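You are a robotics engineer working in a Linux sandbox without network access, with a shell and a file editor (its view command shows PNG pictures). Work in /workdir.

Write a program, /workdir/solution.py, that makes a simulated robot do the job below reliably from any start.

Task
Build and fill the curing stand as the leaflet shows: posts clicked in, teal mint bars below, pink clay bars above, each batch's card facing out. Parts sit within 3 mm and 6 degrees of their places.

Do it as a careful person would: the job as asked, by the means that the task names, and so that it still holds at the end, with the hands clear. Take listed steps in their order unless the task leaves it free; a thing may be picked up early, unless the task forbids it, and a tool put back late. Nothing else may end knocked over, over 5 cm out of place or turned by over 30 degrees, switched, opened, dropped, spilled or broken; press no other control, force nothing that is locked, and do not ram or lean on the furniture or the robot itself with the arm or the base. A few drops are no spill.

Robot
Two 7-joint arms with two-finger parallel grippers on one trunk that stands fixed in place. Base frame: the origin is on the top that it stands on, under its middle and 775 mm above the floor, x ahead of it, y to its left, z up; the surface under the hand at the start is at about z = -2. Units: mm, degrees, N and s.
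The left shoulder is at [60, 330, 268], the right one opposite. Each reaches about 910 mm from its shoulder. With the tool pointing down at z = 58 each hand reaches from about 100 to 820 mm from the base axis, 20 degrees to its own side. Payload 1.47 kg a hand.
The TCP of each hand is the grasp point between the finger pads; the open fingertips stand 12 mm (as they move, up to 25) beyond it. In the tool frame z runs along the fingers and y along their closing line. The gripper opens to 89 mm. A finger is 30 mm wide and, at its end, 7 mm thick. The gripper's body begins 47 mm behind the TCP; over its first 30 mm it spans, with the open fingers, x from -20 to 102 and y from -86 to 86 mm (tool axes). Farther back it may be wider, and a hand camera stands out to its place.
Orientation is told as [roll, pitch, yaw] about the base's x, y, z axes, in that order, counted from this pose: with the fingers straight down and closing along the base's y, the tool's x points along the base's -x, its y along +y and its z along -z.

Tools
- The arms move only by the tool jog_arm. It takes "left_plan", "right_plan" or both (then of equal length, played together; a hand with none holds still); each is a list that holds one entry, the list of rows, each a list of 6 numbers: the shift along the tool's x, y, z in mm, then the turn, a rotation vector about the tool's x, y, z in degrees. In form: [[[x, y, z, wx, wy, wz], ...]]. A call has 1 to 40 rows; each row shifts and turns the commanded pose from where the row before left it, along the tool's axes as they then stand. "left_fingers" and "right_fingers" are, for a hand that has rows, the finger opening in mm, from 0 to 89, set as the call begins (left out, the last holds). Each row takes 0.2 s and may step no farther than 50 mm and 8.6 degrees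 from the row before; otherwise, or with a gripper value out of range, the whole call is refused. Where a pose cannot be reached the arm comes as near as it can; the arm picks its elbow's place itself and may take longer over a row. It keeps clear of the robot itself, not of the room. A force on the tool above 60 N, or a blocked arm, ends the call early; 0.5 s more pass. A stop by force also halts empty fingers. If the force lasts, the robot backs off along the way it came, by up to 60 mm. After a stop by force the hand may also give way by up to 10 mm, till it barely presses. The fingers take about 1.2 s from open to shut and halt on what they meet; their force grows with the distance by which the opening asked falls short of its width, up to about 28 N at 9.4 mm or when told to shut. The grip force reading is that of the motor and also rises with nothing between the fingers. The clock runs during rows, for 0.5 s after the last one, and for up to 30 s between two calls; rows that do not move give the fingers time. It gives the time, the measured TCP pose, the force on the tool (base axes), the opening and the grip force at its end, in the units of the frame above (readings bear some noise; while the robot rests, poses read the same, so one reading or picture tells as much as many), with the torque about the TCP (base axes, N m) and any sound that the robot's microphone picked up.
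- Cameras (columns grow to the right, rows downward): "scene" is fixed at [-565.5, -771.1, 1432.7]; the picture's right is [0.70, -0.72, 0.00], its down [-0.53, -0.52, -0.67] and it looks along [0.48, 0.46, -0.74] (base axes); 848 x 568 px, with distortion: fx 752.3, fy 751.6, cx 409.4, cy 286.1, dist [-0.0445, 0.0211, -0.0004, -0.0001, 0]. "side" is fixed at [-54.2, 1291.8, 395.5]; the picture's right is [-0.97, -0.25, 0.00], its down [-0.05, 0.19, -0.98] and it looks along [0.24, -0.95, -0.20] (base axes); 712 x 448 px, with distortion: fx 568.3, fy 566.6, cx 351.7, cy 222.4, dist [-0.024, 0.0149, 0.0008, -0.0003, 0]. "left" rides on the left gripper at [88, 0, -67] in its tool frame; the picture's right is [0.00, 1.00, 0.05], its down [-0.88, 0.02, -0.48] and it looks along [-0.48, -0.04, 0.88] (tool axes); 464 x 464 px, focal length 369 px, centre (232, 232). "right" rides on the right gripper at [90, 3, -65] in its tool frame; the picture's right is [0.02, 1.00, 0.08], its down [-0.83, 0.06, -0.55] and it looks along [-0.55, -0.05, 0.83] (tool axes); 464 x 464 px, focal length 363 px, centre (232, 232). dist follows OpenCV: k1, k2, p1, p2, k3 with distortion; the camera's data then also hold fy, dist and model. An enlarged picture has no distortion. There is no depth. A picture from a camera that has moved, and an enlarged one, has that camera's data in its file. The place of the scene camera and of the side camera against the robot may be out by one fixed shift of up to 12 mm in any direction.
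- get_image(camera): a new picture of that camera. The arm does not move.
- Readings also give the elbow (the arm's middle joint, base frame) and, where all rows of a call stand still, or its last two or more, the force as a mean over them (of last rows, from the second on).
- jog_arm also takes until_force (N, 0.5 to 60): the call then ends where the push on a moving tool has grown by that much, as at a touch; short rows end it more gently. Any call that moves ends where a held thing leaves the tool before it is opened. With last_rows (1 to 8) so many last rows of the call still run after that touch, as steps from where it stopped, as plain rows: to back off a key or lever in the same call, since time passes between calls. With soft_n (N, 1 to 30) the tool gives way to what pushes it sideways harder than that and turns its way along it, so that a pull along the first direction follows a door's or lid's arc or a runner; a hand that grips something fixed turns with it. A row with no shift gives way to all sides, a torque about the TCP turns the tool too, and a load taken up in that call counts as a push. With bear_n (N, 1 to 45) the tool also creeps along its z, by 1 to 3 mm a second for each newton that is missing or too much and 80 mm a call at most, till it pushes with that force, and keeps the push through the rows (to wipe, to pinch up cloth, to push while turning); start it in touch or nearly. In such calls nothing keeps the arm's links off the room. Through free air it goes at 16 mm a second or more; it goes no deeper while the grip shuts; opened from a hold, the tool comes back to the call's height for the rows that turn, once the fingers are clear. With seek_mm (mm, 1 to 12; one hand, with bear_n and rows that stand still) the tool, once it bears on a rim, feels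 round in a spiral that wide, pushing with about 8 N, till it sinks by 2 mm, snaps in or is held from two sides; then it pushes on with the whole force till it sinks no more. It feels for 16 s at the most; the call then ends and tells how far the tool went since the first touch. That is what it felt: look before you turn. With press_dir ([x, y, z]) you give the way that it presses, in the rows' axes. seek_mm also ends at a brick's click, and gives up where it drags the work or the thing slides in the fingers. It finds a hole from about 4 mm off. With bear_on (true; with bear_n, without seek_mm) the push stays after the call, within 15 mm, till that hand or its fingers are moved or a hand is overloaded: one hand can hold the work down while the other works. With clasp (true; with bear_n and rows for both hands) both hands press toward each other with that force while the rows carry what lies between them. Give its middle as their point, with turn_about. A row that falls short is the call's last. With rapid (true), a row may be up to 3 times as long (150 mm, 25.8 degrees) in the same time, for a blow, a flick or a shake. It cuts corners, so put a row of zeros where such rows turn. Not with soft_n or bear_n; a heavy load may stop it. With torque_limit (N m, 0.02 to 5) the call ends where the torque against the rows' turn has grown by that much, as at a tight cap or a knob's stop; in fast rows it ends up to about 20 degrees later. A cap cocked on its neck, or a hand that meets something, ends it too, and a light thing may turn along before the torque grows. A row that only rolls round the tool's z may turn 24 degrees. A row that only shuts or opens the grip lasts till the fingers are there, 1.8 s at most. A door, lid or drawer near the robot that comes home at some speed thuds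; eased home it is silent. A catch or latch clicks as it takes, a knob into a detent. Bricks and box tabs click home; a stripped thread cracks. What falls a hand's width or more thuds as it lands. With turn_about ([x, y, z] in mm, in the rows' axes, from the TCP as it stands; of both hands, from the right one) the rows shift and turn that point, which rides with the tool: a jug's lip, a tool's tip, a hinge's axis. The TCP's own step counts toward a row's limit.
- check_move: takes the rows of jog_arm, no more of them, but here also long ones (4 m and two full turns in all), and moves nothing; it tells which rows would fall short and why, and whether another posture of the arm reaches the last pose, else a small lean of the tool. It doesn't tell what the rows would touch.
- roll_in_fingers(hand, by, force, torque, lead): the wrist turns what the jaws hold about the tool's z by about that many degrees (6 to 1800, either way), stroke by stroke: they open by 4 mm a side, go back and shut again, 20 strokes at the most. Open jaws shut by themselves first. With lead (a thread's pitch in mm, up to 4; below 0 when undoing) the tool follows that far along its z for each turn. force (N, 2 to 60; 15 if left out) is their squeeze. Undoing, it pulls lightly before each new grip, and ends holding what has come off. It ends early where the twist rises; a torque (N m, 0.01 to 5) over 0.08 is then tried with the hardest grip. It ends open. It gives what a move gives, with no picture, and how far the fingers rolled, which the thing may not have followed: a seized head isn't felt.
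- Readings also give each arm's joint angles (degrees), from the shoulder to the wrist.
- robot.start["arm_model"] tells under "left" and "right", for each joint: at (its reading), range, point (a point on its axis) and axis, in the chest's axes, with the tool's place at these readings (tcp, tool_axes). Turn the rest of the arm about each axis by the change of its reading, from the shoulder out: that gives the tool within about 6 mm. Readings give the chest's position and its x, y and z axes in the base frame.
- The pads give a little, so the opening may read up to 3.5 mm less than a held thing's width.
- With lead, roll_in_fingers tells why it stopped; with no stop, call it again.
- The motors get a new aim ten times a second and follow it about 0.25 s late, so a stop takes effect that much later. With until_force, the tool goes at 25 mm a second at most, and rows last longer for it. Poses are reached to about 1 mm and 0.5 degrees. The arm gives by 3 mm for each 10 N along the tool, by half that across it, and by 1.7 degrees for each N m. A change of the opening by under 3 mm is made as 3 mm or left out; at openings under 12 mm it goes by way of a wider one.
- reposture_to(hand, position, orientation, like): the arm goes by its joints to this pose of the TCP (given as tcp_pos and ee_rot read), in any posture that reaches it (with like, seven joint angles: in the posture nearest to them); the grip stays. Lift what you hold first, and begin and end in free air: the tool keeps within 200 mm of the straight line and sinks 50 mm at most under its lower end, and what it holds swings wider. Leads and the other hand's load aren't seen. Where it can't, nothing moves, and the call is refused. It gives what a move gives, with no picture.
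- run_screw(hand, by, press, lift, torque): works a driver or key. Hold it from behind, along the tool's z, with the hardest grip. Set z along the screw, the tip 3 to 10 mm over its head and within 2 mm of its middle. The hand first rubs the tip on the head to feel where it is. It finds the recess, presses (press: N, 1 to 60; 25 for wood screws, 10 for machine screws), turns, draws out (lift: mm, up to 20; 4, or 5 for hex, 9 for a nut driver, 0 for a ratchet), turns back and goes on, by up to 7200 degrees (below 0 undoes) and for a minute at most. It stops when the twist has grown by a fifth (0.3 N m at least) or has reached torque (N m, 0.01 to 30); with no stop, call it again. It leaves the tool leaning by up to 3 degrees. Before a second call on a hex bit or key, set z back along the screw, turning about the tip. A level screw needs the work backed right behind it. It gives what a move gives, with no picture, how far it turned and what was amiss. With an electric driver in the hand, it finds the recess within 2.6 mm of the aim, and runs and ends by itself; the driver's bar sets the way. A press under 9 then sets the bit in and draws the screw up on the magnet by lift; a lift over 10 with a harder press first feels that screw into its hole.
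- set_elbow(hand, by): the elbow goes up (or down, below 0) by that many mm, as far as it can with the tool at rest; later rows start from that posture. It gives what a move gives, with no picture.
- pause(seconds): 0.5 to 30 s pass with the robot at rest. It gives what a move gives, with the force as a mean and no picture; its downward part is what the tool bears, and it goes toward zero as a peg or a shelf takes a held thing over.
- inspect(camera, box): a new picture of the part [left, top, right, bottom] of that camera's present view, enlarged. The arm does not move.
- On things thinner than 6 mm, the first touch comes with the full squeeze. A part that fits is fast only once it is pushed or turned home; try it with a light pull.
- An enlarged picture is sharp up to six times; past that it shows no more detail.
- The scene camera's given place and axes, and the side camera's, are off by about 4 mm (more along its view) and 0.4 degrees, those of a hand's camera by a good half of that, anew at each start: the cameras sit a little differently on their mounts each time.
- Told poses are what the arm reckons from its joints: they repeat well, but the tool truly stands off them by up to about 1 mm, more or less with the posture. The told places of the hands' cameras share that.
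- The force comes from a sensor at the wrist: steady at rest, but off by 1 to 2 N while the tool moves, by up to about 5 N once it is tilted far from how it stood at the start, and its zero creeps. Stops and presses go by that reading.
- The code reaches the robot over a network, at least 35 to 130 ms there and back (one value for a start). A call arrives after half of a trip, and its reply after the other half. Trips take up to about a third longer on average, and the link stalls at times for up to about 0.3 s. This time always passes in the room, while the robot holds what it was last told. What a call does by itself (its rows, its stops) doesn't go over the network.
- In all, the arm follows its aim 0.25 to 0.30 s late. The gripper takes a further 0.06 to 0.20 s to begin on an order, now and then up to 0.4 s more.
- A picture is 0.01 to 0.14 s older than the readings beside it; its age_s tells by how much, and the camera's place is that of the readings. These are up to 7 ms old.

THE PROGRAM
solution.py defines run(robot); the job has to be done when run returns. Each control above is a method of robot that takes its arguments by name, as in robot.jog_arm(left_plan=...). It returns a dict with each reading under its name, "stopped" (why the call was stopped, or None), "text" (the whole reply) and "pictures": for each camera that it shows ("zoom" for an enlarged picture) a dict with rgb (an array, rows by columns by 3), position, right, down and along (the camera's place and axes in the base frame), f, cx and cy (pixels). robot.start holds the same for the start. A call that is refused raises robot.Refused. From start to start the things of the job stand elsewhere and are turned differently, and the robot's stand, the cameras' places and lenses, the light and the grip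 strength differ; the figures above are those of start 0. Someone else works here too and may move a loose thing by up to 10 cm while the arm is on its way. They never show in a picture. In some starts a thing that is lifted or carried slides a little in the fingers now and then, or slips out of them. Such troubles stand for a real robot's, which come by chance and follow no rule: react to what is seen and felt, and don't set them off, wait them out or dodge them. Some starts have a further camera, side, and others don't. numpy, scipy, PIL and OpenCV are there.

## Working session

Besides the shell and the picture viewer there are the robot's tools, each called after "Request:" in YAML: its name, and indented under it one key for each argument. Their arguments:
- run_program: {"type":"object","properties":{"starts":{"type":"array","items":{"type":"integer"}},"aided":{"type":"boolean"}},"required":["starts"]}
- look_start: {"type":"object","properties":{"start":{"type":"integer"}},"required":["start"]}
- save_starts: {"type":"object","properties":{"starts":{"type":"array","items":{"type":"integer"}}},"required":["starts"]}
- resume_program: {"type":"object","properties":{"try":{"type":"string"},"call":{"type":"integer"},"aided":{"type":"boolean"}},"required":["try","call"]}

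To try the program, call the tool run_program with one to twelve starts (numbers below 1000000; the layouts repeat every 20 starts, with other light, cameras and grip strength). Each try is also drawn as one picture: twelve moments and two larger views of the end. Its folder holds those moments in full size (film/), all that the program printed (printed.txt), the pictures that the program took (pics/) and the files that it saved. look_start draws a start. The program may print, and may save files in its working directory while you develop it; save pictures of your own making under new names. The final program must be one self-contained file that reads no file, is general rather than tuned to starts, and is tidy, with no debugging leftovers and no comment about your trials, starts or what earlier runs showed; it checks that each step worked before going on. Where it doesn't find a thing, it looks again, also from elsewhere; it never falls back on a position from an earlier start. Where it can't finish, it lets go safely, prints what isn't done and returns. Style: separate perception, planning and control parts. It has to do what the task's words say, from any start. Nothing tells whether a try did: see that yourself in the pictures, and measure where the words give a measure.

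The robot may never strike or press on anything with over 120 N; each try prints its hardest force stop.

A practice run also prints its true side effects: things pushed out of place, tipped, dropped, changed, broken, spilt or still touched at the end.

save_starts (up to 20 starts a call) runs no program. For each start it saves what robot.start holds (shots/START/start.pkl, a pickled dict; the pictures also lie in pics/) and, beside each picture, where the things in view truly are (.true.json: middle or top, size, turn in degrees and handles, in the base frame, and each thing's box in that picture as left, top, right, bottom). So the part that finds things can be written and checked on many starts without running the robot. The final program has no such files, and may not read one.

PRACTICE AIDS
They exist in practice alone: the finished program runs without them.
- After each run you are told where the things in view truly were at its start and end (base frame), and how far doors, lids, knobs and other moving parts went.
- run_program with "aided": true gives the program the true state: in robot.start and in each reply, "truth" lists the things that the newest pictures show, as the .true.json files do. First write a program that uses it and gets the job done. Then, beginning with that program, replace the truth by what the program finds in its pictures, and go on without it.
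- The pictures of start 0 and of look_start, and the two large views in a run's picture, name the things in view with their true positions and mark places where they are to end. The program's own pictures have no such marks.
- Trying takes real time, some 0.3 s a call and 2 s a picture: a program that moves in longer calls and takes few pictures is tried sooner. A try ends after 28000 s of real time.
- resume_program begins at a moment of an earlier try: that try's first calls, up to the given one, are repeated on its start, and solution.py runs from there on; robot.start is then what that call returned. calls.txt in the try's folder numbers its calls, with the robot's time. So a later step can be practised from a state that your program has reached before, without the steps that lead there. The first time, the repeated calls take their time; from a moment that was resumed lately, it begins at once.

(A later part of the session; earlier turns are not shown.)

```bash
cd /workdir && cat src/33_search.py src/34_scene.py src/40_seats.py
```

```text
# ======================================================================================
# Perception: searching for things
# ======================================================================================

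class Volume:
    """A grid of points in a cuboid, each with the mean of what the views say about it."""
    SPACING = np.array([3.0, 3.0, 4.0])

    def __init__(self, views, opinion, area):
        self.frame = area.pose @ shift(*-area.size / 2) @ np.diag([*self.SPACING, 1])
        self.to_cells = np.linalg.inv(self.frame)
        counts = (area.size / self.SPACING).astype(int) + 1
        sums = np.zeros((*counts[::-1], 2), np.float32)
        for view in views:
            weight = view.clear * view.cover([area.grown(8)])
            picture = np.dstack([cv2.GaussianBlur(opinion(view.colours), (0, 0), 1.0) * weight, weight])
            matrix = view.matrix @ self.frame
            for level, layer in enumerate(sums if weight.any() else []):
                plane = np.c_[matrix[:, :2], matrix[:, 2] * level + matrix[:, 3]]
                layer += cv2.warpPerspective(picture, plane, counts[:2], flags=cv2.INTER_LINEAR | cv2.WARP_INVERSE_MAP)
        self.seen = sums[..., 1].T
        self.values = sums[..., 0].T / np.maximum(self.seen, 1)

    def at(self, points):
        cells = np.rint(apply(self.to_cells, points)).astype(int)
        inside = ((cells >= 0) & (cells < self.values.shape)).all(-1)
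        return inside * self.values[tuple(np.moveaxis(cells * inside[..., None], -1, 0))]

    @cached_property
    def filled(self):
        return apply(self.frame, np.argwhere(self.values > 0.3))

    def empty(self, boxes):
        """No guess will start from inside these cuboids."""
        for box in boxes:
            self.filled = self.filled[box.distance(self.filled) > 0]

    def guesses(self, shape, turns, floor=None):
        """Poses at which the shape fills the volume and stands out, best first. With a floor, it rests on that."""
        inside, outside = shape.probes
        found = []
        for turned in turns:
            within, around = apply(turned, inside), apply(turned, outside)
            spots = np.concatenate([self.filled - probe for probe in within[[0, -1]]])
            if floor is None:
                spots = spots[::1 + len(spots) // 800]
            else:
                height = floor - shape.underside(turned)
                spots = spots[abs(spots[:, 2] - height) <= self.SPACING[2] / 2] * [1, 1, 0] + height * EZ
            for every in (len(within) // 4, 1):
                fill = self.at(spots[:, None] + within[every // 2::every]).mean(1)
                spots, fill = spots[fill > 0.35], fill[fill > 0.35]
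            scores = fill - 0.6 * self.at(spots[:, None] + around).mean(1)
            while len(scores) and scores.max() > 0.55:
                best = spots[scores.argmax()]
                found.append((scores.max(), shift(*best) @ turned))
                apart = np.linalg.norm(spots - best, axis=1) > 18
                spots, scores = spots[apart], scores[apart]
        poses = []
        for _, pose in sorted(found, key=lambda entry: -entry[0]):
            if all(np.linalg.norm(origin(pose) - origin(other)) > 16 for other in poses):
                poses.append(pose)
        return poses

    def score(self, thing):
        within, around = (self.at(apply(thing.pose, probes)).mean() for probes in thing.shape.probes)
        return within - 0.6 * around


def overlap(boxes, others):
    """How deep two sets of cuboids reach into each other; below zero they are apart."""
    return -Obstacles(others).gaps(np.eye(4), boxes)[0]


LIKELY, SURE = 0.8, 1.0
ANY_TURNS = np.array([turn(*vector) for vector in Rotation.random(1600, random_state=0).as_rotvec(degrees=True)])


def search(kind, views, area, floor, scene, most):
    """Up to so many things of a kind in the area, standing on the floor or, with no floor, lying anyhow."""
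    solids = scene.screens()
    volume = Volume(views, lambda colours: colours.evidence(kind.colour), area)
    volume.empty(solids)
    if floor is None:
        spreads, groups = (LOOSE,), np.array_split(ANY_TURNS, 8)
    else:
        spreads = kind.shape.RESTING, LOOSE
        groups = [[turn(z=yaw) @ stance for yaw in yaws] for stance, yaws in kind.shape.STANCES]
    rated = []
    for turns in groups:
        poses = [pose for pose in volume.guesses(kind.shape, turns, floor) if overlap(kind.at(pose).boxes, solids) < 9]
        for pose, turned in itertools.product(poses[:2 * most + 1], kind.shape.LOOKALIKES):
            near = [view for view in views if in_sight(kind.at(pose), view, solids) > 0.2]
            rating, thing = best_fit(kind.at(pose @ turned), near, solids, spreads)
            if scene.bears(thing):
                rated.append((rating + 0.4 * volume.score(thing) - 0.3 / max(len(near), 1) ** 2, thing))
        if len(best_apart(rated, solids, SURE)) >= most:
            break
    return best_apart(rated, solids, LIKELY)[:most]


def best_apart(rated, solids, least):
    """The things that are rated well enough, best first, without those that reach into a better one."""
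    found = []
    for rating, thing in sorted(rated, key=lambda entry: -entry[0]):
        if rating > least and overlap(thing.boxes, solids + [box for other in found for box in other.boxes]) < 4:
            found.append(thing)
    return found


def read_card(card, views, screens, former=None):
    """The batch that a card is seen to be printed for, and its pose. Where the print is hidden, a former pose decides."""
    faces = []
    for flip in card.shape.FLIPS:
        pose = card.pose @ turn_about(origin(card.shape.boxes[0].pose), *flip)
        points, total, redness = apply(pose, card.shape.COLOURED * card.shape.scale), 0.0, 0.0
        for view in views:
            facing = max(unit(origin(pose) - view.eye) @ pose[:3, 1] - 0.15, 0)
            weights = facing * view.shows(points) * ~hidden(view.eye, points, screens)
            redness += weights @ view.sample(view.colours.red, view.project(points))
            total += weights.sum()
        likeness = 0.0 if former is None else 0.005 * pose[:3, 0] @ former[:3, 0]
        faces.append(((abs(redness) - 0.1 * total) / (total + 1) + likeness, redness, pose))
    coloured, redness, pose = max(faces, key=lambda face: face[0])
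    return ("clay" if redness > 0 else "mint") if coloured > 0.006 else None, pose


def find_base(views):
    """The rough place and scale of the base on the top that the robot stands on, or None."""
    volume = Volume(views, lambda colours: colours.evidence("wood"), Box.spanning(np.eye(4), (50, -750, 0), (900, 750, 9)))
    solid = ndimage.uniform_filter(volume.values[:, :, 1], 35)
    cells = np.argwhere(solid > max(solid.max() - 0.25, 0.3))[::2]
    spots = apply(volume.frame, np.c_[cells, np.full(len(cells), 2.2)])
    best, base = 0.8, None
    for size in np.arange(0.78, 1.2, 0.04) if len(spots) else []:
        shape = Base(np.array([size, size, 1]))
        for yaw in range(-180, 0, 3):
            within, around = (volume.at(spots[:, None] + apply(turn(z=yaw), probes)).mean(1) for probes in shape.probes)
            scores = within - 0.6 * around
            if scores.max() > best:
                best, base = scores.max(), Thing("base", shape, "wood", level_pose(spots[scores.argmax()], yaw))
    return base


def measure_brink(views, frame, roughly):
    """How far the table top reaches along the x of a frame on it."""
    brink = Thing("brink", Brink(), "table", frame @ shift(x=roughly))
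    return step_between(frame, fit(brink, views, np.array([10, 0.01, 0.01, 0.01, 0.01, 0.01]), None, (16, 8, 4, 2)).pose)[0]


def find_table(views, ground):
    """The table top as a slab, square to the frame on it under the base."""
    half = np.array([900.0, 750.0, 0.0])
    bare = Volume(views, lambda colours: colours.table, Box(ground, 2 * half))
    light = Volume(views, lambda colours: colours.light, Box(ground, 2 * half))
    unseen = bare.seen[:, :, 0] < 0.9
    xs, ys = (np.arange(count) * 3.0 - start for count, start in zip(unseen.shape, half))

    def edge(places, share, least):
        beyond = places[(places > least) & (share.filled(0) < 0.4)]
        return beyond.min(initial=places.max())

    shares = np.ma.array(bare.values[:, :, 0], mask=unseen)
    across = shares[:, abs(ys + 50) < 280].mean(1)
    left, right = (side * measure_brink(views, ground @ turn(z=90 - 90 * side), edge(side * xs, across, 450)) for side in (-1, 1))
    inner = (xs > left) & (xs < right)
    profile = np.ma.median(np.ma.array(light.values[:, :, 0], mask=unseen)[inner & (abs(xs) > 330)], axis=0).filled(9)
    rise = ndimage.gaussian_filter1d(np.minimum(profile, 0.6), 1.5, order=1)
    rise = rise * (ys > 250)
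    back = ys[np.argmax(rise > 0.4 * rise.max())]
    return Box.spanning(ground, (left, -edge(-ys, shares[inner].mean(0), 350), -40), (right, back, 0))


def find_leaflet(views, ground):
    """Cuboids around the leaflet, which leans back behind the base."""
    paper = Volume(views, lambda colours: colours.white, Box.spanning(ground, (-450, 20, 0), (450, 330, 240)))
    xs, lines = np.arange(-420.0, 421.0, 3.0), []
    for yaw, back in itertools.product(range(-12, 13), range(70, 260, 3)):
        frame = ground @ shift(y=back) @ turn(z=yaw)
        behind, before = (paper.at(apply(frame, lattice(xs, [y], [0]))) for y in (4, -4))
        lines.append(((behind - before).sum(), frame))
    foot = max(lines, key=lambda line: line[0])[1]
    sheets = []
    for lean in range(8, 39):
        white = paper.at(apply(foot @ turn(x=-lean), lattice(xs, [0], range(20, 220, 8)))).reshape(len(xs), -1).mean(1)
        sheets.append(((np.diff(white) ** 2).sum(), lean, white))
    _, lean, white = max(sheets, key=lambda sheet: sheet[0])
    labels, _ = ndimage.label(ndimage.binary_closing(white > 0.55, np.ones(31)))
    if not labels.any():
        return []
    left, right = xs[labels == np.bincount(labels[labels > 0]).argmax()][[0, -1]]
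    return [Box.spanning(foot @ turn(x=-lean), (left - 5, -2, 0), (right + 5, 110, 0.78 * (right - left)))]


def find_clutter(views, area, known):
    """Cuboids around whatever stands in the area besides the known things."""
    volume = Volume(views, lambda colours: cv2.morphologyEx(colours.table, cv2.MORPH_OPEN, np.ones((7, 7))), area)
    solid = (volume.seen > 1.9) & (volume.values * volume.seen < 0.6)
    columns = solid[:, :, 8:14].all(2)
    cells = np.argwhere(columns)
    for level in (5, 40):
        points = apply(volume.frame, np.c_[cells, np.full(len(cells), level)])
        columns[tuple(cells.T)] &= Obstacles(known).distances(points).min(1) > 14
    labels, count = ndimage.label(ndimage.binary_opening(columns, np.ones((6, 6))))
    boxes = []
    for label in range(1, count + 1):
        cells = np.argwhere(labels == label)
        levels = 8 + np.cumprod(solid[labels == label][:, 8:].mean(0) > 0.15).sum()
        low, high = np.r_[cells.min(0) - 3, 0] * volume.SPACING, np.r_[cells.max(0) + 3, levels + 2] * volume.SPACING
        boxes.append(Box.spanning(area.pose @ shift(*-area.size / 2), low, high))
    return boxes


# ======================================================================================
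# Perception: the scene
# ======================================================================================

PARTS = {"upper shelf": (Shelf, "wood", 1), "mint bar": (Bar, "mint", 6), "clay bar": (Bar, "clay", 6),
         "post": (Post, "brown", 4), "mint card": (Card, "streak", 1), "clay card": (Card, "streak", 1)}


class Scene:
    """What is known about the table and the things on it."""

    def __init__(self, base):
        self.base, self.scale = base, base.shape.scale
        self.ground = base.pose @ shift(z=-Base.THICKNESS * self.scale[2])
        self.floor = origin(self.ground)[2]
        self.things, self.seated, self.clutter = [], [], []
        self.last_seen, self.last_held = None, {}
        # Until the table has been surveyed, the arms keep out of all space in which something may stand.
        self.table = Box.spanning(self.ground, (-900, -700, -40), (900, 400, 135))
        self.fixtures = [Box.spanning(self.ground, (-270, front, 0), (270, 400, top)) for front, top in ((130, 230), (190, 320))]
        self.surroundings = [Box.spanning(self.ground, (-1500, 330, 0), (1500, 600, 1500))]

    def survey(self, views):
        self.table = find_table(views, self.ground)
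        (left, _), (right, back) = self.extent
        self.surroundings = [Box.spanning(self.ground, (-1500, back, 0), (1500, back + 200, 1500))]
        self.surroundings += [Box.spanning(self.ground, (edge + np.sign(edge) * gap, -900, -100), (3 * edge, back, top))
                              for edge in (left, right) for gap, top in ((35, -22), (270, 160))]
        self.fixtures = find_leaflet(views, self.ground)
        self.find_missing(views)
        self.find_missing(views, tumbled=True)
        feet = [apply(inverse(self.ground) @ post.pose, -Post.LENGTH * self.scale * EZ) for post in self.named("post")]
        cups = [Box.spanning(self.ground @ shift(*foot[:2]), *Post.CUP * self.scale) for foot in feet]
        self.clutter = cups + find_clutter(views, self.area(170), self.screens() + [cup.grown(10) for cup in cups])

    @property
    def extent(self):
        """The table's near left and far right corners in the ground frame."""
        return apply(inverse(self.ground), self.table.corners())[[0, -1], :2]

    def named(self, name):
        return [thing for thing in self.things if thing.name == name]

    def missing(self):
        """How many things of each name have no known place."""
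        counts = {name: count - len(self.named(name)) for name, (_, _, count) in PARTS.items()}
        return {name: count for name, count in counts.items() if count > 0}

    def obstacles(self, without=None):
        things = [self.base] + [thing for thing in self.things if thing is not without]
        return Obstacles([self.table] + self.surroundings + self.fixtures + self.clutter
                         + [box for thing in things for box in thing.boxes])

    @contextmanager
    def without(self, thing):
        """The scene as it would be if the thing were gone."""
        self.things.remove(thing)
        yield
        self.things.append(thing)

    def screens(self, without=None):
        things = [thing for thing in [self.base] + self.things if thing is not without]
        return self.fixtures + [box for thing in things for box in thing.screens]

    def area(self, height, around=None, rim=-12):
        """The space over the table, or over its part around a point."""
        low, high = self.extent + [[-rim], [rim]]
        if around is not None:
            middle = np.clip(apply(inverse(self.ground), around)[:2], low, high)
            low, high = np.maximum(low, middle - 230), np.minimum(high, middle + 230)
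        return Box.spanning(self.ground, (*low, -4), (*high, height))

    def bears(self, thing):
        """Whether a thing rests on the table or on another thing, rather than in it or in the air."""
        height = thing.shape.underside(thing.pose) - self.floor
        return height > -5 and (height < 20 or overlap(thing.boxes, self.screens(thing)) > -4)

    def find_missing(self, views, around=None, tumbled=False):
        for name, count in self.missing().items():
            shape, colour, _ = PARTS[name]
            kind = Thing(name, shape(self.scale), colour)
            if shape is Card and tumbled:
                self.find_fallen_card(kind, views, around)
            elif shape is Card:
                self.find_waiting_cards(views, around)
            elif tumbled:
                self.add(search(kind, views, self.area(260, around), None, self, count))
            else:
                floor = self.floor + shape.PERCH * self.scale[2]
                self.add(search(kind, views, self.area(shape.HEADROOM, around), floor, self, count))

    def find_waiting_cards(self, views, around):
        kind = Thing("card", WaitingCard(self.scale), "streak")
        names = [name for name in self.missing() if PARTS[name][0] is Card and name not in self.last_held]
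        for found in search(kind, views, self.area(70, around), self.floor, self, len(names)) if names else []:
            batch, pose = read_card(found, views, self.screens())
            if f"{batch} card" in names and not self.named(f"{batch} card"):
                self.add([Thing(f"{batch} card", found.shape, found.colour, pose)])

    def find_fallen_card(self, kind, views, around):
        """Looks for a card that has been in the fingers: upright, lying on the table, or anyhow."""
        lying, screens, rated = Thing(kind.name, LyingCard(self.scale), "card"), self.screens(), []
        floors = self.floor + np.array([0, 5, 11, 18, 28, 118]) * self.scale[2]
        for sought, floor in [(kind, floor) for floor in floors] + [(lying, self.floor), (lying, None)]:
            if kind.name in self.last_held and (floor is not None or not rated):
                for found in search(sought, views, self.area(260, around, 25), floor, self, 1):
                    batch, pose = read_card(found, views, screens, self.last_held[kind.name])
                    rating = support(found, views, screens)
                    if f"{batch} card" == kind.name or (not batch and pose[2, 1] > 0.7 and rating > 0.8):
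                        rated.append((rating, (lying if abs(pose[2, 1]) > 0.7 else kind).at(pose)))
        self.add(best_apart(rated, screens, 0.5)[:1])

    def add(self, things):
        """Notes things that were found, and drops the clutter that they had been taken for."""
        self.things += things
        for thing in things:
            self.clutter = [box for box in self.clutter
                            if box.size[2] < 30 or np.linalg.norm((origin(box.pose) - thing.middle)[:2]) > 30]

    def is_roofed(self, thing):
        """Whether a thing is part of the stand and has the upper shelf over it."""
        return thing in self.seated and any(shelf in self.seated and thing.position[2] < shelf.position[2] + 2
                                            for shelf in self.named("upper shelf") if shelf is not thing)

    def confirm(self, thing, views, needed=0.5):
        """Updates the place of a thing that the views should show, or forgets it if it is not there."""
        screens = self.screens(thing)
        views = [view for view in views if in_sight(thing, view, screens) > 0.3]
        if len(views) < 1 + (thing in self.seated) or self.is_roofed(thing):
            return
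        rating, fitted = best_fit(thing, views, screens, (thing.shape.RESTING, LOOSE if len(views) > 1 else ASKEW))
        if thing in self.seated:
            in_place = staying(thing, views, screens)
            if in_place > 0.45 or (rating < max(in_place + 0.4, 0.7) and presence(thing, views) > -0.2):
                return
            self.seated.remove(thing)
        if rating < needed:
            self.lose(thing)
        elif rating > 0.45:
            thing.pose = fitted.pose

    def lose(self, thing):
        self.things.remove(thing)
        self.last_seen = thing.position

    def take(self, thing):
        """Notes that a thing has left its place."""
        if isinstance(thing.shape, WaitingCard):
            self.fixtures += [box.moved(thing.pose) for box in thing.shape.block_walls]
        shape, thing.colour, _ = PARTS[thing.name]
        thing.shape, self.last_held[thing.name] = shape(self.scale), thing.pose
        self.lose(thing)


# ======================================================================================
# Planning: where the parts belong
# ======================================================================================

@dataclass(eq=False)
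class Seat:
    """A place for a part of that name, on a rack or on the table. The part goes so deep into it."""
    name: str
    pose: np.ndarray
    rack: Thing = None
    depth: float = 0.0

    def misfit(self, thing):
        """How far a thing is from sitting here, as a share of 3 mm or of 6 degrees."""
        tilt = min(np.linalg.norm(step_between(self.pose @ turned, thing.pose)[3:]) for turned in thing.shape.SYMMETRIES)
        if isinstance(thing.shape, Post):
            tilt = angle_between(thing.pose[:3, 2], EZ)
        return max(np.linalg.norm(thing.position - origin(self.pose)) / 3, tilt / 6)


def seats_for(name, scene):
    """The places that the leaflet shows for the parts of that name."""
    racks = scene.named("upper shelf") if name.startswith("clay") else [scene.base]
    points, depth = {Bar: (lattice(Rack.POCKETS, [0], [Rack.POCKET_FLOOR + Bar.HEIGHT / 2]), Rack.POCKET_DEPTH),
                     Card: (lattice([0], [Rack.SLOT_LINE], [Rack.SLOT_FLOOR]), Rack.SLOT_MOUTH - Rack.SLOT_FLOOR),
                     Post: (Rack.CORNERS + Post.LENGTH * EZ, Base.SOCKET_DEPTH),
                     Shelf: (lattice([0], [0], [Post.LENGTH]), Post.PIN_LENGTH)}[PARTS[name][0]]
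    return [Seat(name, rack.pose @ shift(*point * scene.scale), rack, depth * scene.scale[2])
            for rack in racks for point in points]
```

```bash
cd /workdir && cat src/50_space.py src/52_transfer.py
```

```text
# ======================================================================================
# Planning: free space, postures and routes
# ======================================================================================

FAR = 60.0
CHANCE = np.random.default_rng(0)


def separation(poses_a, halves_a, poses_b, halves_b):
    """For pairs of cuboids, the widest gap along any axis that can part them."""
    axes_a, axes_b = poses_a[:, :3, :3].transpose(0, 2, 1), poses_b[:, :3, :3].transpose(0, 2, 1)
    crossed = np.cross(axes_a[:, :, None], axes_b[:, None]).reshape(-1, 9, 3)
    axes = unit(np.concatenate([axes_a, axes_b, crossed + 1e-6], 1))
    between = abs(axes @ (poses_a - poses_b)[:, :3, 3:])
    spans = abs(axes @ poses_a[:, :3, :3]) @ halves_a[..., None] + abs(axes @ poses_b[:, :3, :3]) @ halves_b[..., None]
    return (between - spans)[..., 0].max(1)


class Obstacles:
    """Cuboids that the hands and their loads must keep off."""

    def __init__(self, boxes):
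        self.boxes = boxes
        self.poses, self.halves = stack_boxes(boxes)
        self.axes = self.poses[:, :3, :3].transpose(2, 1, 0).astype(np.float32, order="C")
        self.middles = np.einsum("jik,ki->jk", self.axes, self.poses[:, :3, 3]).astype(np.float32)

    def distances(self, points):
        """From points of any shape to each cuboid."""
        flat = points.reshape(-1, 3).astype(np.float32)
        squares = sum(np.maximum(abs(flat @ axes - middles) - halves, 0) ** 2
                      for axes, middles, halves in zip(self.axes, self.middles, self.halves.T.astype(np.float32)))
        return np.sqrt(squares).reshape(*points.shape[:-1], len(self.boxes))

    def gaps(self, tools, shape):
        """For each tool pose, the least gap of the cuboids that ride on the tool."""
        local, halves = stack_boxes(shape)
        placed = np.reshape(tools, (-1, 1, 4, 4)) @ local
        close = self.distances(placed[..., :3, 3]) < np.linalg.norm(halves, axis=1)[:, None] + FAR / 2
        pose, part, other = np.nonzero(close)
        gaps = np.full(len(placed), FAR / 2)
        if len(pose):
            np.minimum.at(gaps, pose, separation(placed[pose, part], halves[part], self.poses[other], self.halves[other]))
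        return gaps


class Space:
    """Where one arm can be, among the obstacles and the rest of the robot, and without the postures to shun."""
    MOST_FOLDED = 174.0
    TRAVEL_GAP = 22.0

    def __init__(self, chain, obstacles, other_arm, load=(), shunned=()):
        self.chain, self.obstacles = chain, obstacles
        self.hand = Obstacles(gripper_shape(45.0) + [box.grown(-4) for box in load])
        self.others = np.r_[other_arm + [0, 0, 0, 5], MAST_BALLS]
        self.shunned = np.reshape(shunned, (-1, 7))

    def room(self, joints):
        """For each posture, how much room the arm has beyond what it needs."""
        joints = np.atleast_2d(joints)
        centres, radii, tools = self.chain.balls(joints), ARM_BALLS[:, 4], self.chain.tool(joints)
        column, girth = centres[:, COLUMN_BALLS], radii[COLUMN_BALLS]
        robot = np.concatenate([column, np.tile(self.others[:, :3], (len(joints), 1, 1))], 1)
        in_tool = (robot - tools[:, None, :3, 3]) @ tools[:, :3, :3]
        hand = self.hand.distances(in_tool).min(2) - np.r_[girth, self.others[:, 3]]
        wrist = np.linalg.norm(centres[:, WRIST_BALLS, None] - column[:, None], axis=3) - girth - radii[WRIST_BALLS, None]
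        links = np.linalg.norm(centres[:, 8:, None] - self.others[:, :3], axis=3) - self.others[:, 3] - radii[8:, None]
        room = self.obstacles.distances(centres[:, 11:]).min(2) - radii[11:]
        # The robot keeps its own distance between links, so the first 20 mm of that room are doubtful.
        apart = np.interp(np.minimum(wrist.min((1, 2)), links.min((1, 2))) - 26, [-200, 0, 20, 200], [-200, 0, 4, 184])
        return np.min([hand.min(1) - 24, apart, room.min(1) - 15,
                       4 * (self.MOST_FOLDED - joints[:, 3]), 4 * (joints[:, 3] - 28)], axis=0)

    def strain(self, joints):
        """How awkward each posture is; infinite where the arm has no room."""
        room, slack = self.room(joints), self.chain.slack(joints)
        cost = (abs(joints[:, 2]) / 40 + np.maximum(0, 18 - slack).sum(1) / 6 + np.maximum(0, 20 - abs(joints[:, 5])) / 8
                + np.interp(room, [0, 4, 30], [8, 2.2, 0]) + 5 * (abs(joints[:, None] - self.shunned).max(2) < 15).sum(1))
        return np.where((room > 0) & (slack.min(1) > 2), cost, np.inf)

    def posture(self, poses, near=None):
        """The best posture for the first pose from which straight moves reach the others, and its cost."""
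        starts = joints = self.chain.postures(poses[0])
        if not len(starts):
            return None, np.inf
        cost = self.strain(starts)
        for pose in poses[1:]:
            joints, reached = self.chain.solve(pose, joints, rounds=8)
            cost = np.maximum(cost, np.where(reached, self.strain(joints), np.inf))
        if near is not None:
            cost = cost + abs(starts - near).max(1) / 200
        best = np.argmin(cost)
        return (starts[best], cost[best]) if np.isfinite(cost[best]) else (None, np.inf)

    def passable(self, start, end, shape):
        """Whether all joints can turn evenly from one posture to the other. Only near tight ends may the way be tight."""
        joints = even_turn(start, end)
        tools = self.chain.tool(joints)
        path = tools[:, :3, 3]
        gaps = self.obstacles.gaps(tools, shape)
        needed = np.minimum(*(gaps[i] - 3 + 0.1 * np.linalg.norm(path - path[i], axis=1) for i in (0, -1)))
        if (gaps < np.minimum(needed, self.TRAVEL_GAP)).any():
            return False
        room = self.room(joints)
        return room.min() >= min(0, *room[[0, -1]]) - 4

    def roomy(self, joints, shape):
        """Those of the postures at which the arm may stop on its way."""
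        return joints[np.isfinite(self.strain(joints)) & (self.obstacles.gaps(self.chain.tool(joints), shape) > 12)]

    def waypoints(self, start, goal):
        """Postures above both ends, and drawn-in postures between them."""
        found = []
        for joints in (start, goal):
            pose = self.chain.tool(joints)[0]
            away = [raised(pose, height) for height in (45, 100, 170, 260)] + [raised(pose @ shift(z=-110), 40)]
            for target in away:
                solved, reached = self.chain.solve(target, joints)
                found += list(solved[reached])
        swings = [joints[0] + joints[2] for joints in (start, (start + goal) / 2, goal)]
        for swing, roll in zip(swings, np.linspace(start[6], goal[6], 3)):
            found += [[swing, lift, 0, fold, 0, 180 - lift - fold, roll] for lift, fold in ((-25, 135), (-45, 120))]
        return np.array(found)

    def route(self, start, goal, shape, visited=()):
        """The postures to pass on a free way, or None. Visited postures and more and more chance ones are taken in."""
        if self.passable(start, goal, shape):
            return [goal]
        nodes, verdicts = np.r_[[start, goal], self.roomy(self.waypoints(start, goal), shape)], {(0, 1): False}
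        for known in (visited, (), (), (), ()):
            way = self.quickest(nodes, shape, verdicts)
            if way:
                return list(nodes[way[1:]])
            near = nodes[np.r_[[0, 1] * 6, CHANCE.integers(len(nodes), size=12)]]
            near = near + CHANCE.normal(size=near.shape) * [20, 20, 15, 20, 25, 25, 50]
            nodes = np.r_[nodes, np.reshape(known, (-1, 7)), self.roomy(near, shape)]
        return None

    def quickest(self, nodes, shape, verdicts):
        """The quickest free way from the first node to the second, or None. The verdicts keep which legs are free."""
        tolls = np.minimum(self.strain(nodes), 30) / 10
        times = 1 + abs(nodes[:, None] - nodes).max(2) / 50 + tolls + tolls[:, None]
        while len(verdicts) < 600:
            for leg in [leg for leg, free in verdicts.items() if not free]:
                times[leg] = times[leg[::-1]] = np.inf
            lengths, onward = csgraph.dijkstra(times, indices=1, return_predecessors=True)
            if not np.isfinite(lengths[0]):
                break
            way = [0]
            while way[-1] != 1:
                way.append(onward[way[-1]])
            legs = [leg for leg in (tuple(sorted(pair)) for pair in zip(way, way[1:])) if leg not in verdicts]
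            if not legs:
                return way
            leg = min(legs)
            verdicts[leg] = self.passable(*nodes[list(leg)], shape)
        return None


def even_turn(start, end):
    """The postures that an arm passes when all its joints turn evenly."""
    return np.linspace(start, end, 3 + int(max(abs(end - start)[:6].max() / 2.5, abs(end - start)[6] / 8)))


def gripper_shape(opening):
    return finger_boxes(opening) + hand_boxes(opening)


# ======================================================================================
# Planning: how to take a part and how to set it down
# ======================================================================================

HOVER, LOOK = 95.0, 55.0
PITCHES = (0, 10, -10, 20, -20, 30, -30, 42, -42, 55, -55, 66, -66)


@dataclass
class Handling:
    """How far the open fingers stand off a kind of part, and how near they may come to other things."""
    taking: float
    leaving: float
    least_gap: float


HANDLING = {Bar: Handling(7.0, 3.5, 1.5), Post: Handling(7.0, 4.0, 1.5), Shelf: Handling(6.0, 3.0, 1.5),
            Card: Handling(6.0, 2.0, -3.0), WaitingCard: Handling(6.0, 2.0, -3.0), LyingCard: Handling(15.0, 2.0, -3.0)}


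def handling(thing):
    return HANDLING[type(thing.shape)]


def backed_off(tool, distance):
    """The pose from which the fingers come down to a grip without moving along their closing line."""
    return shift(*distance * unit(EZ - tool[2, 1] * tool[:3, 1])) @ tool


def scoop(card, tool):
    """The poses on the way to a grip on a card that overhangs: beside its edge, under it, and up past the table's edge."""
    outward, rise = unit(card.pose[:3, 2] * [1, 1, 0]), np.radians(LyingCard.RISE)
    gap = card.boxes[0].size[1] / 2 + handling(card).taking
    lower_tip = apply(tool, [0, -np.sign(tool[2, 1]) * gap, fingertip_depth(2 * gap)])
    edge = apply(card.pose, Card.HEIGHT * card.shape.scale * EZ) - EZ
    spots = [(3.5 + up / np.tan(rise), up) for up in (12, -11)] + [(2 - 11 / np.tan(rise), 3)]
    return [shift(*edge + out * outward + up * EZ - lower_tip) @ tool for out, up in spots]


def slant(tool):
    return angle_between(tool[:3, 2], -EZ)


def slant_cost(tool):
    return slant(tool) / 15 + max(0, slant(tool) - 50) / 4


@dataclass(eq=False)
class Reach:
    """A pose of the tool, and the posture in which the arm hovers over it."""
    tool: np.ndarray
    posture: np.ndarray
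    cost: float


@dataclass(eq=False)
class Placing:
    seat: Seat
    goal: np.ndarray
    reach: Reach


@dataclass(eq=False)
class Picking:
    hand: str
    thing: Thing
    width: float
    reach: Reach
    seats: list
    cost: float


def first(results):
    return next(filter(None, results), None)


def cheapest(options, evaluate):
    """The best result for options that come with a least cost; evaluate gives a cost and a result, or None.

    The costlier the best result so far, the more further options are tried.
    """
    best, result, further = np.inf, None, 0
    for least, option in sorted(options, key=lambda entry: entry[0]):
        if least >= best or further > 6 + 4 * best:
            break
        outcome = evaluate(least, *option)
        further += result is not None
        if outcome and outcome[0] < best:
            best, result = outcome
    return result


class Planner:
    """Chooses hand, grip and seat. It counts on the other arm being parked."""

    def __init__(self, scene, chains, shunned):
        self.scene, self.chains, self.shunned = scene, chains, shunned
        self.parked = {hand: self.parking(chain) for hand, chain in chains.items()}

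    def parking(self, chain):
        """A posture with the hand high up beside the robot, and the elbow out of the other arm's way."""
        space, side = Space(chain, self.scene.obstacles(), np.zeros((0, 4))), np.sign(chain.shoulder[1])
        options = []
        for out, swing, yaw in itertools.product((400, 310, 220), side * np.array([105, 80, 130, 155]), (180, 90, -90)):
            pose = level_pose(chain.shoulder * [1, 1, 0], swing) @ tool_pose([out, 0, 380], yaw)
            posture, strain = space.posture([pose])
            options.append((strain - out / 100 - space.obstacles.gaps(pose, gripper_shape(FULL_OPENING))[0], posture))
        return min(options, key=lambda option: option[0])[1]

    def space(self, hand, obstacles):
        other = HANDS[1 - HANDS.index(hand)]
        return Space(self.chains[hand], obstacles, self.chains[other].body(self.parked[other]), (), self.shunned[hand])

    def stretch(self, hand, tool):
        """The cost of reaching far; infinite beyond the arm's length."""
        distance = np.linalg.norm(apply(tool, -150 * EZ) - self.chains[hand].shoulder)
        return max(0.0, distance - 450) / 200 if distance < 770 else np.inf

    @staticmethod
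    def tightness(tools, opening, obstacles, least_gap):
        """For each tool pose, the cost of how near the hand comes to things on its way there."""
        paths = np.array([[backed_off(tool, distance) for distance in (0, 20, 45, 70, HOVER)] for tool in tools])
        fingers, hand = (obstacles.gaps(paths, shape).reshape(len(tools), -1).min(1)
                         for shape in (finger_boxes(opening), hand_boxes(opening)))
        cost = np.maximum(0, 9 - fingers) / 4 + np.maximum(0, 22 - hand) / 8
        return np.where((fingers > least_gap) & (hand > 7), cost, np.inf)

    def grips(self, thing, obstacles):
        """Cost, tool pose and width of each grip for which the hand has room."""
        pose, lying = thing.lifted, isinstance(thing.shape, LyingCard)
        for pinch in thing.shape.pinches(pose[2, :3]):
            axis, point = pose[:3, :3] @ pinch.axis, apply(pose, pinch.point)
            if abs(axis[2]) < 0.72:
                down, tools = unit(axis[2] * axis - EZ), []
                for closing, pitch in itertools.product((axis, -axis), [0] if lying else PITCHES):
                    tips = shift(*point)
                    tips[:3, :3] = np.c_[np.cross(closing, down), closing, down]
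                    lift = max(0, PAD_WIDTH / 2 * np.sin(np.radians(abs(pitch))) + 2.5 - pinch.below)
                    tools.append(tips @ nudge([0, 0, -lift, 0, pitch, 0]) @ shift(z=-fingertip_depth(pinch.width)))
                opening = min(pinch.width + 2 * handling(thing).taking, FULL_OPENING)
                for tool, cost in zip(tools, self.tightness(tools, opening, obstacles, 1.0)):
                    if np.isfinite(cost) and not (lying and obstacles.gaps(scoop(thing, tool), gripper_shape(opening)).min() < 1):
                        yield cost + pinch.cost + slant_cost(tool), tool, pinch.width

    def placing(self, hand, thing, held, width, seats):
        """The best way to bring a thing, which has the pose held in the tool frame, to one of the seats."""
        obstacles, ways = self.scene.obstacles(thing), []
        for (index, seat), turned in itertools.product(enumerate(seats), thing.shape.SYMMETRIES):
            tool = seat.pose @ turned @ inverse(held)
            cost = index / 30 + slant_cost(tool) + self.stretch(hand, tool)
            if np.isfinite(cost) and slant(tool) < (35 if seat.rack and isinstance(thing.shape, Bar) else 75):
                ways.append((cost, seat, seat.pose @ turned, tool))
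        if not ways:
            return None
        rules, space = handling(thing), self.space(hand, obstacles)
        tightness = np.maximum(*(self.tightness([way[3] for way in ways], opening, obstacles, rules.least_gap)
                                 for opening in (width, width + 2 * rules.leaving)))

        def evaluate(least, seat, goal, tool):
            posture, strain = space.posture([backed_off(tool, HOVER), tool])
            return least + strain, Placing(seat, goal, Reach(tool, posture, least + strain))

        return cheapest([(way[0] + cost, way[1:]) for way, cost in zip(ways, tightness)], evaluate)

    def picking(self, things, seats, busy_hand, whim=0.0):
        """The best way to take one of the things to one of the seats. A whim varies the choice after a failure."""
        options = []
        for thing in things:
            obstacles = self.scene.obstacles(thing)
            for (cost, tool, width), hand in itertools.product(self.grips(thing, obstacles), HANDS):
                cost += self.stretch(hand, tool) + 0.6 * (hand != busy_hand) + whim * CHANCE.random()
                options.append((cost, (hand, thing, obstacles, tool, width)))

        def evaluate(least, hand, thing, obstacles, tool, width):
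            posture, strain = self.space(hand, obstacles).posture([backed_off(tool, HOVER), tool])
            placing = posture is not None and self.placing(hand, thing, inverse(tool) @ thing.lifted, width, seats)
            if placing:
                cost = least + strain + placing.reach.cost
                return cost, Picking(hand, thing, width, Reach(tool, posture, strain), seats, cost)
            return None

        return cheapest(options, evaluate)

    def next_move(self, things, seats, busy_hand, whim):
        """A picking or a stroke that helps to bring one of the things to a seat, or None.

        A thing that cannot be taken there is moved to a free spot for a new grip, or else drawn out into the open.
        For either, a neighbour may have to go first.
        """
        def aside(thing):
            return first(self.picking([thing], free, busy_hand, whim) for free in self.free_seats(thing))

        def by_gripping():
            return self.picking(things, seats, busy_hand, whim) or first(map(aside, things))

        def by_drawing():
            return first(StrokePlanner(self, thing, seats).best(busy_hand, whim) for thing in things)

        def making_room(other, way):
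            with self.scene.without(other):
                helps = way()
            return helps and aside(other)

        distances = {other: min(np.linalg.norm((other.position - thing.position)[:2]) for thing in things)
                     for other in self.scene.things if other not in self.scene.seated + things and other.shape.FREE_STANCES}
        neighbours = [other for other in sorted(distances, key=distances.get) if distances[other] < 200]
        return first(way() or first(making_room(other, way) for other in neighbours) for way in (by_gripping, by_drawing))

    def room_at(self, spots, without=None):
        """For spots on the table, the distance to the nearest thing or foot of the robot."""
        feet = np.array([chain.shoulder[:2] for chain in self.chains.values()] + [MAST_BALLS[0, :2]])
        others = Obstacles([box for box in self.scene.obstacles(without).boxes if box is not self.scene.table])
        return np.c_[others.distances(spots + 10 * EZ), np.linalg.norm(spots[:, None, :2] - feet, axis=2) - [110, 110, 90]].min(1)

    def free_spots(self, thing):
        """Some spots on the table where a thing can rest free, if possible in easy reach."""
        scene, shoulders = self.scene, np.array([chain.shoulder for chain in self.chains.values()])
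        spots = apply(scene.ground, lattice(range(-600, 601, 25), range(-500, 201, 25), [0]))
        spots = spots[scene.area(200).distance(spots + 100 * EZ) < -60]
        room, reaches = self.room_at(spots), np.linalg.norm((spots[:, None] - shoulders)[..., :2], axis=2)
        costs = (np.maximum(abs(reaches - 460) - 180, 0).sum(1) / 100 + np.maximum(120 - room, 0) / 25
                 + np.linalg.norm(spots - thing.position, axis=1) / 1000)
        chosen = []
        for index in np.argsort(costs):
            if room[index] > 70 and len(chosen) < 8 and all(np.linalg.norm(spots[index] - spot) > 70 for spot in chosen):
                chosen.append(spots[index])
        return chosen

    def free_seats(self, thing):
        """Places for a thing on free spots; one list for each stance."""
        scene, chosen = self.scene, self.free_spots(thing)
        for stance, yaws in thing.shape.FREE_STANCES:
            middle = thing.at(stance).middle
            resting = shift(-middle[0], -middle[1], scene.floor - thing.shape.underside(stance)) @ stance
            yield [Seat(thing.name, level_pose([*spot[:2], 0], yaw) @ resting) for spot in chosen for yaw in yaws]

    def pressing(self, thing, point, yaws, busy_hand):
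        """The hand and the reach for pressing on a point of a thing with shut fingertips, at the first yaw that suits."""
        obstacles = self.scene.obstacles(thing)
        tools = [tool_pose(point + fingertip_depth(0) * EZ, yaw) for yaw in yaws]
        costs = self.tightness(tools, 0, obstacles, 0.0) + np.arange(len(tools)) / 6

        def evaluate(least, hand, tool):
            posture, strain = self.space(hand, obstacles).posture([backed_off(tool, LOOK), tool])
            return least + strain, (hand, Reach(tool, posture, strain))

        return cheapest([(cost + 3 * (hand != busy_hand), (hand, tool)) for cost, tool in zip(costs, tools) for hand in HANDS],
                        evaluate)
```

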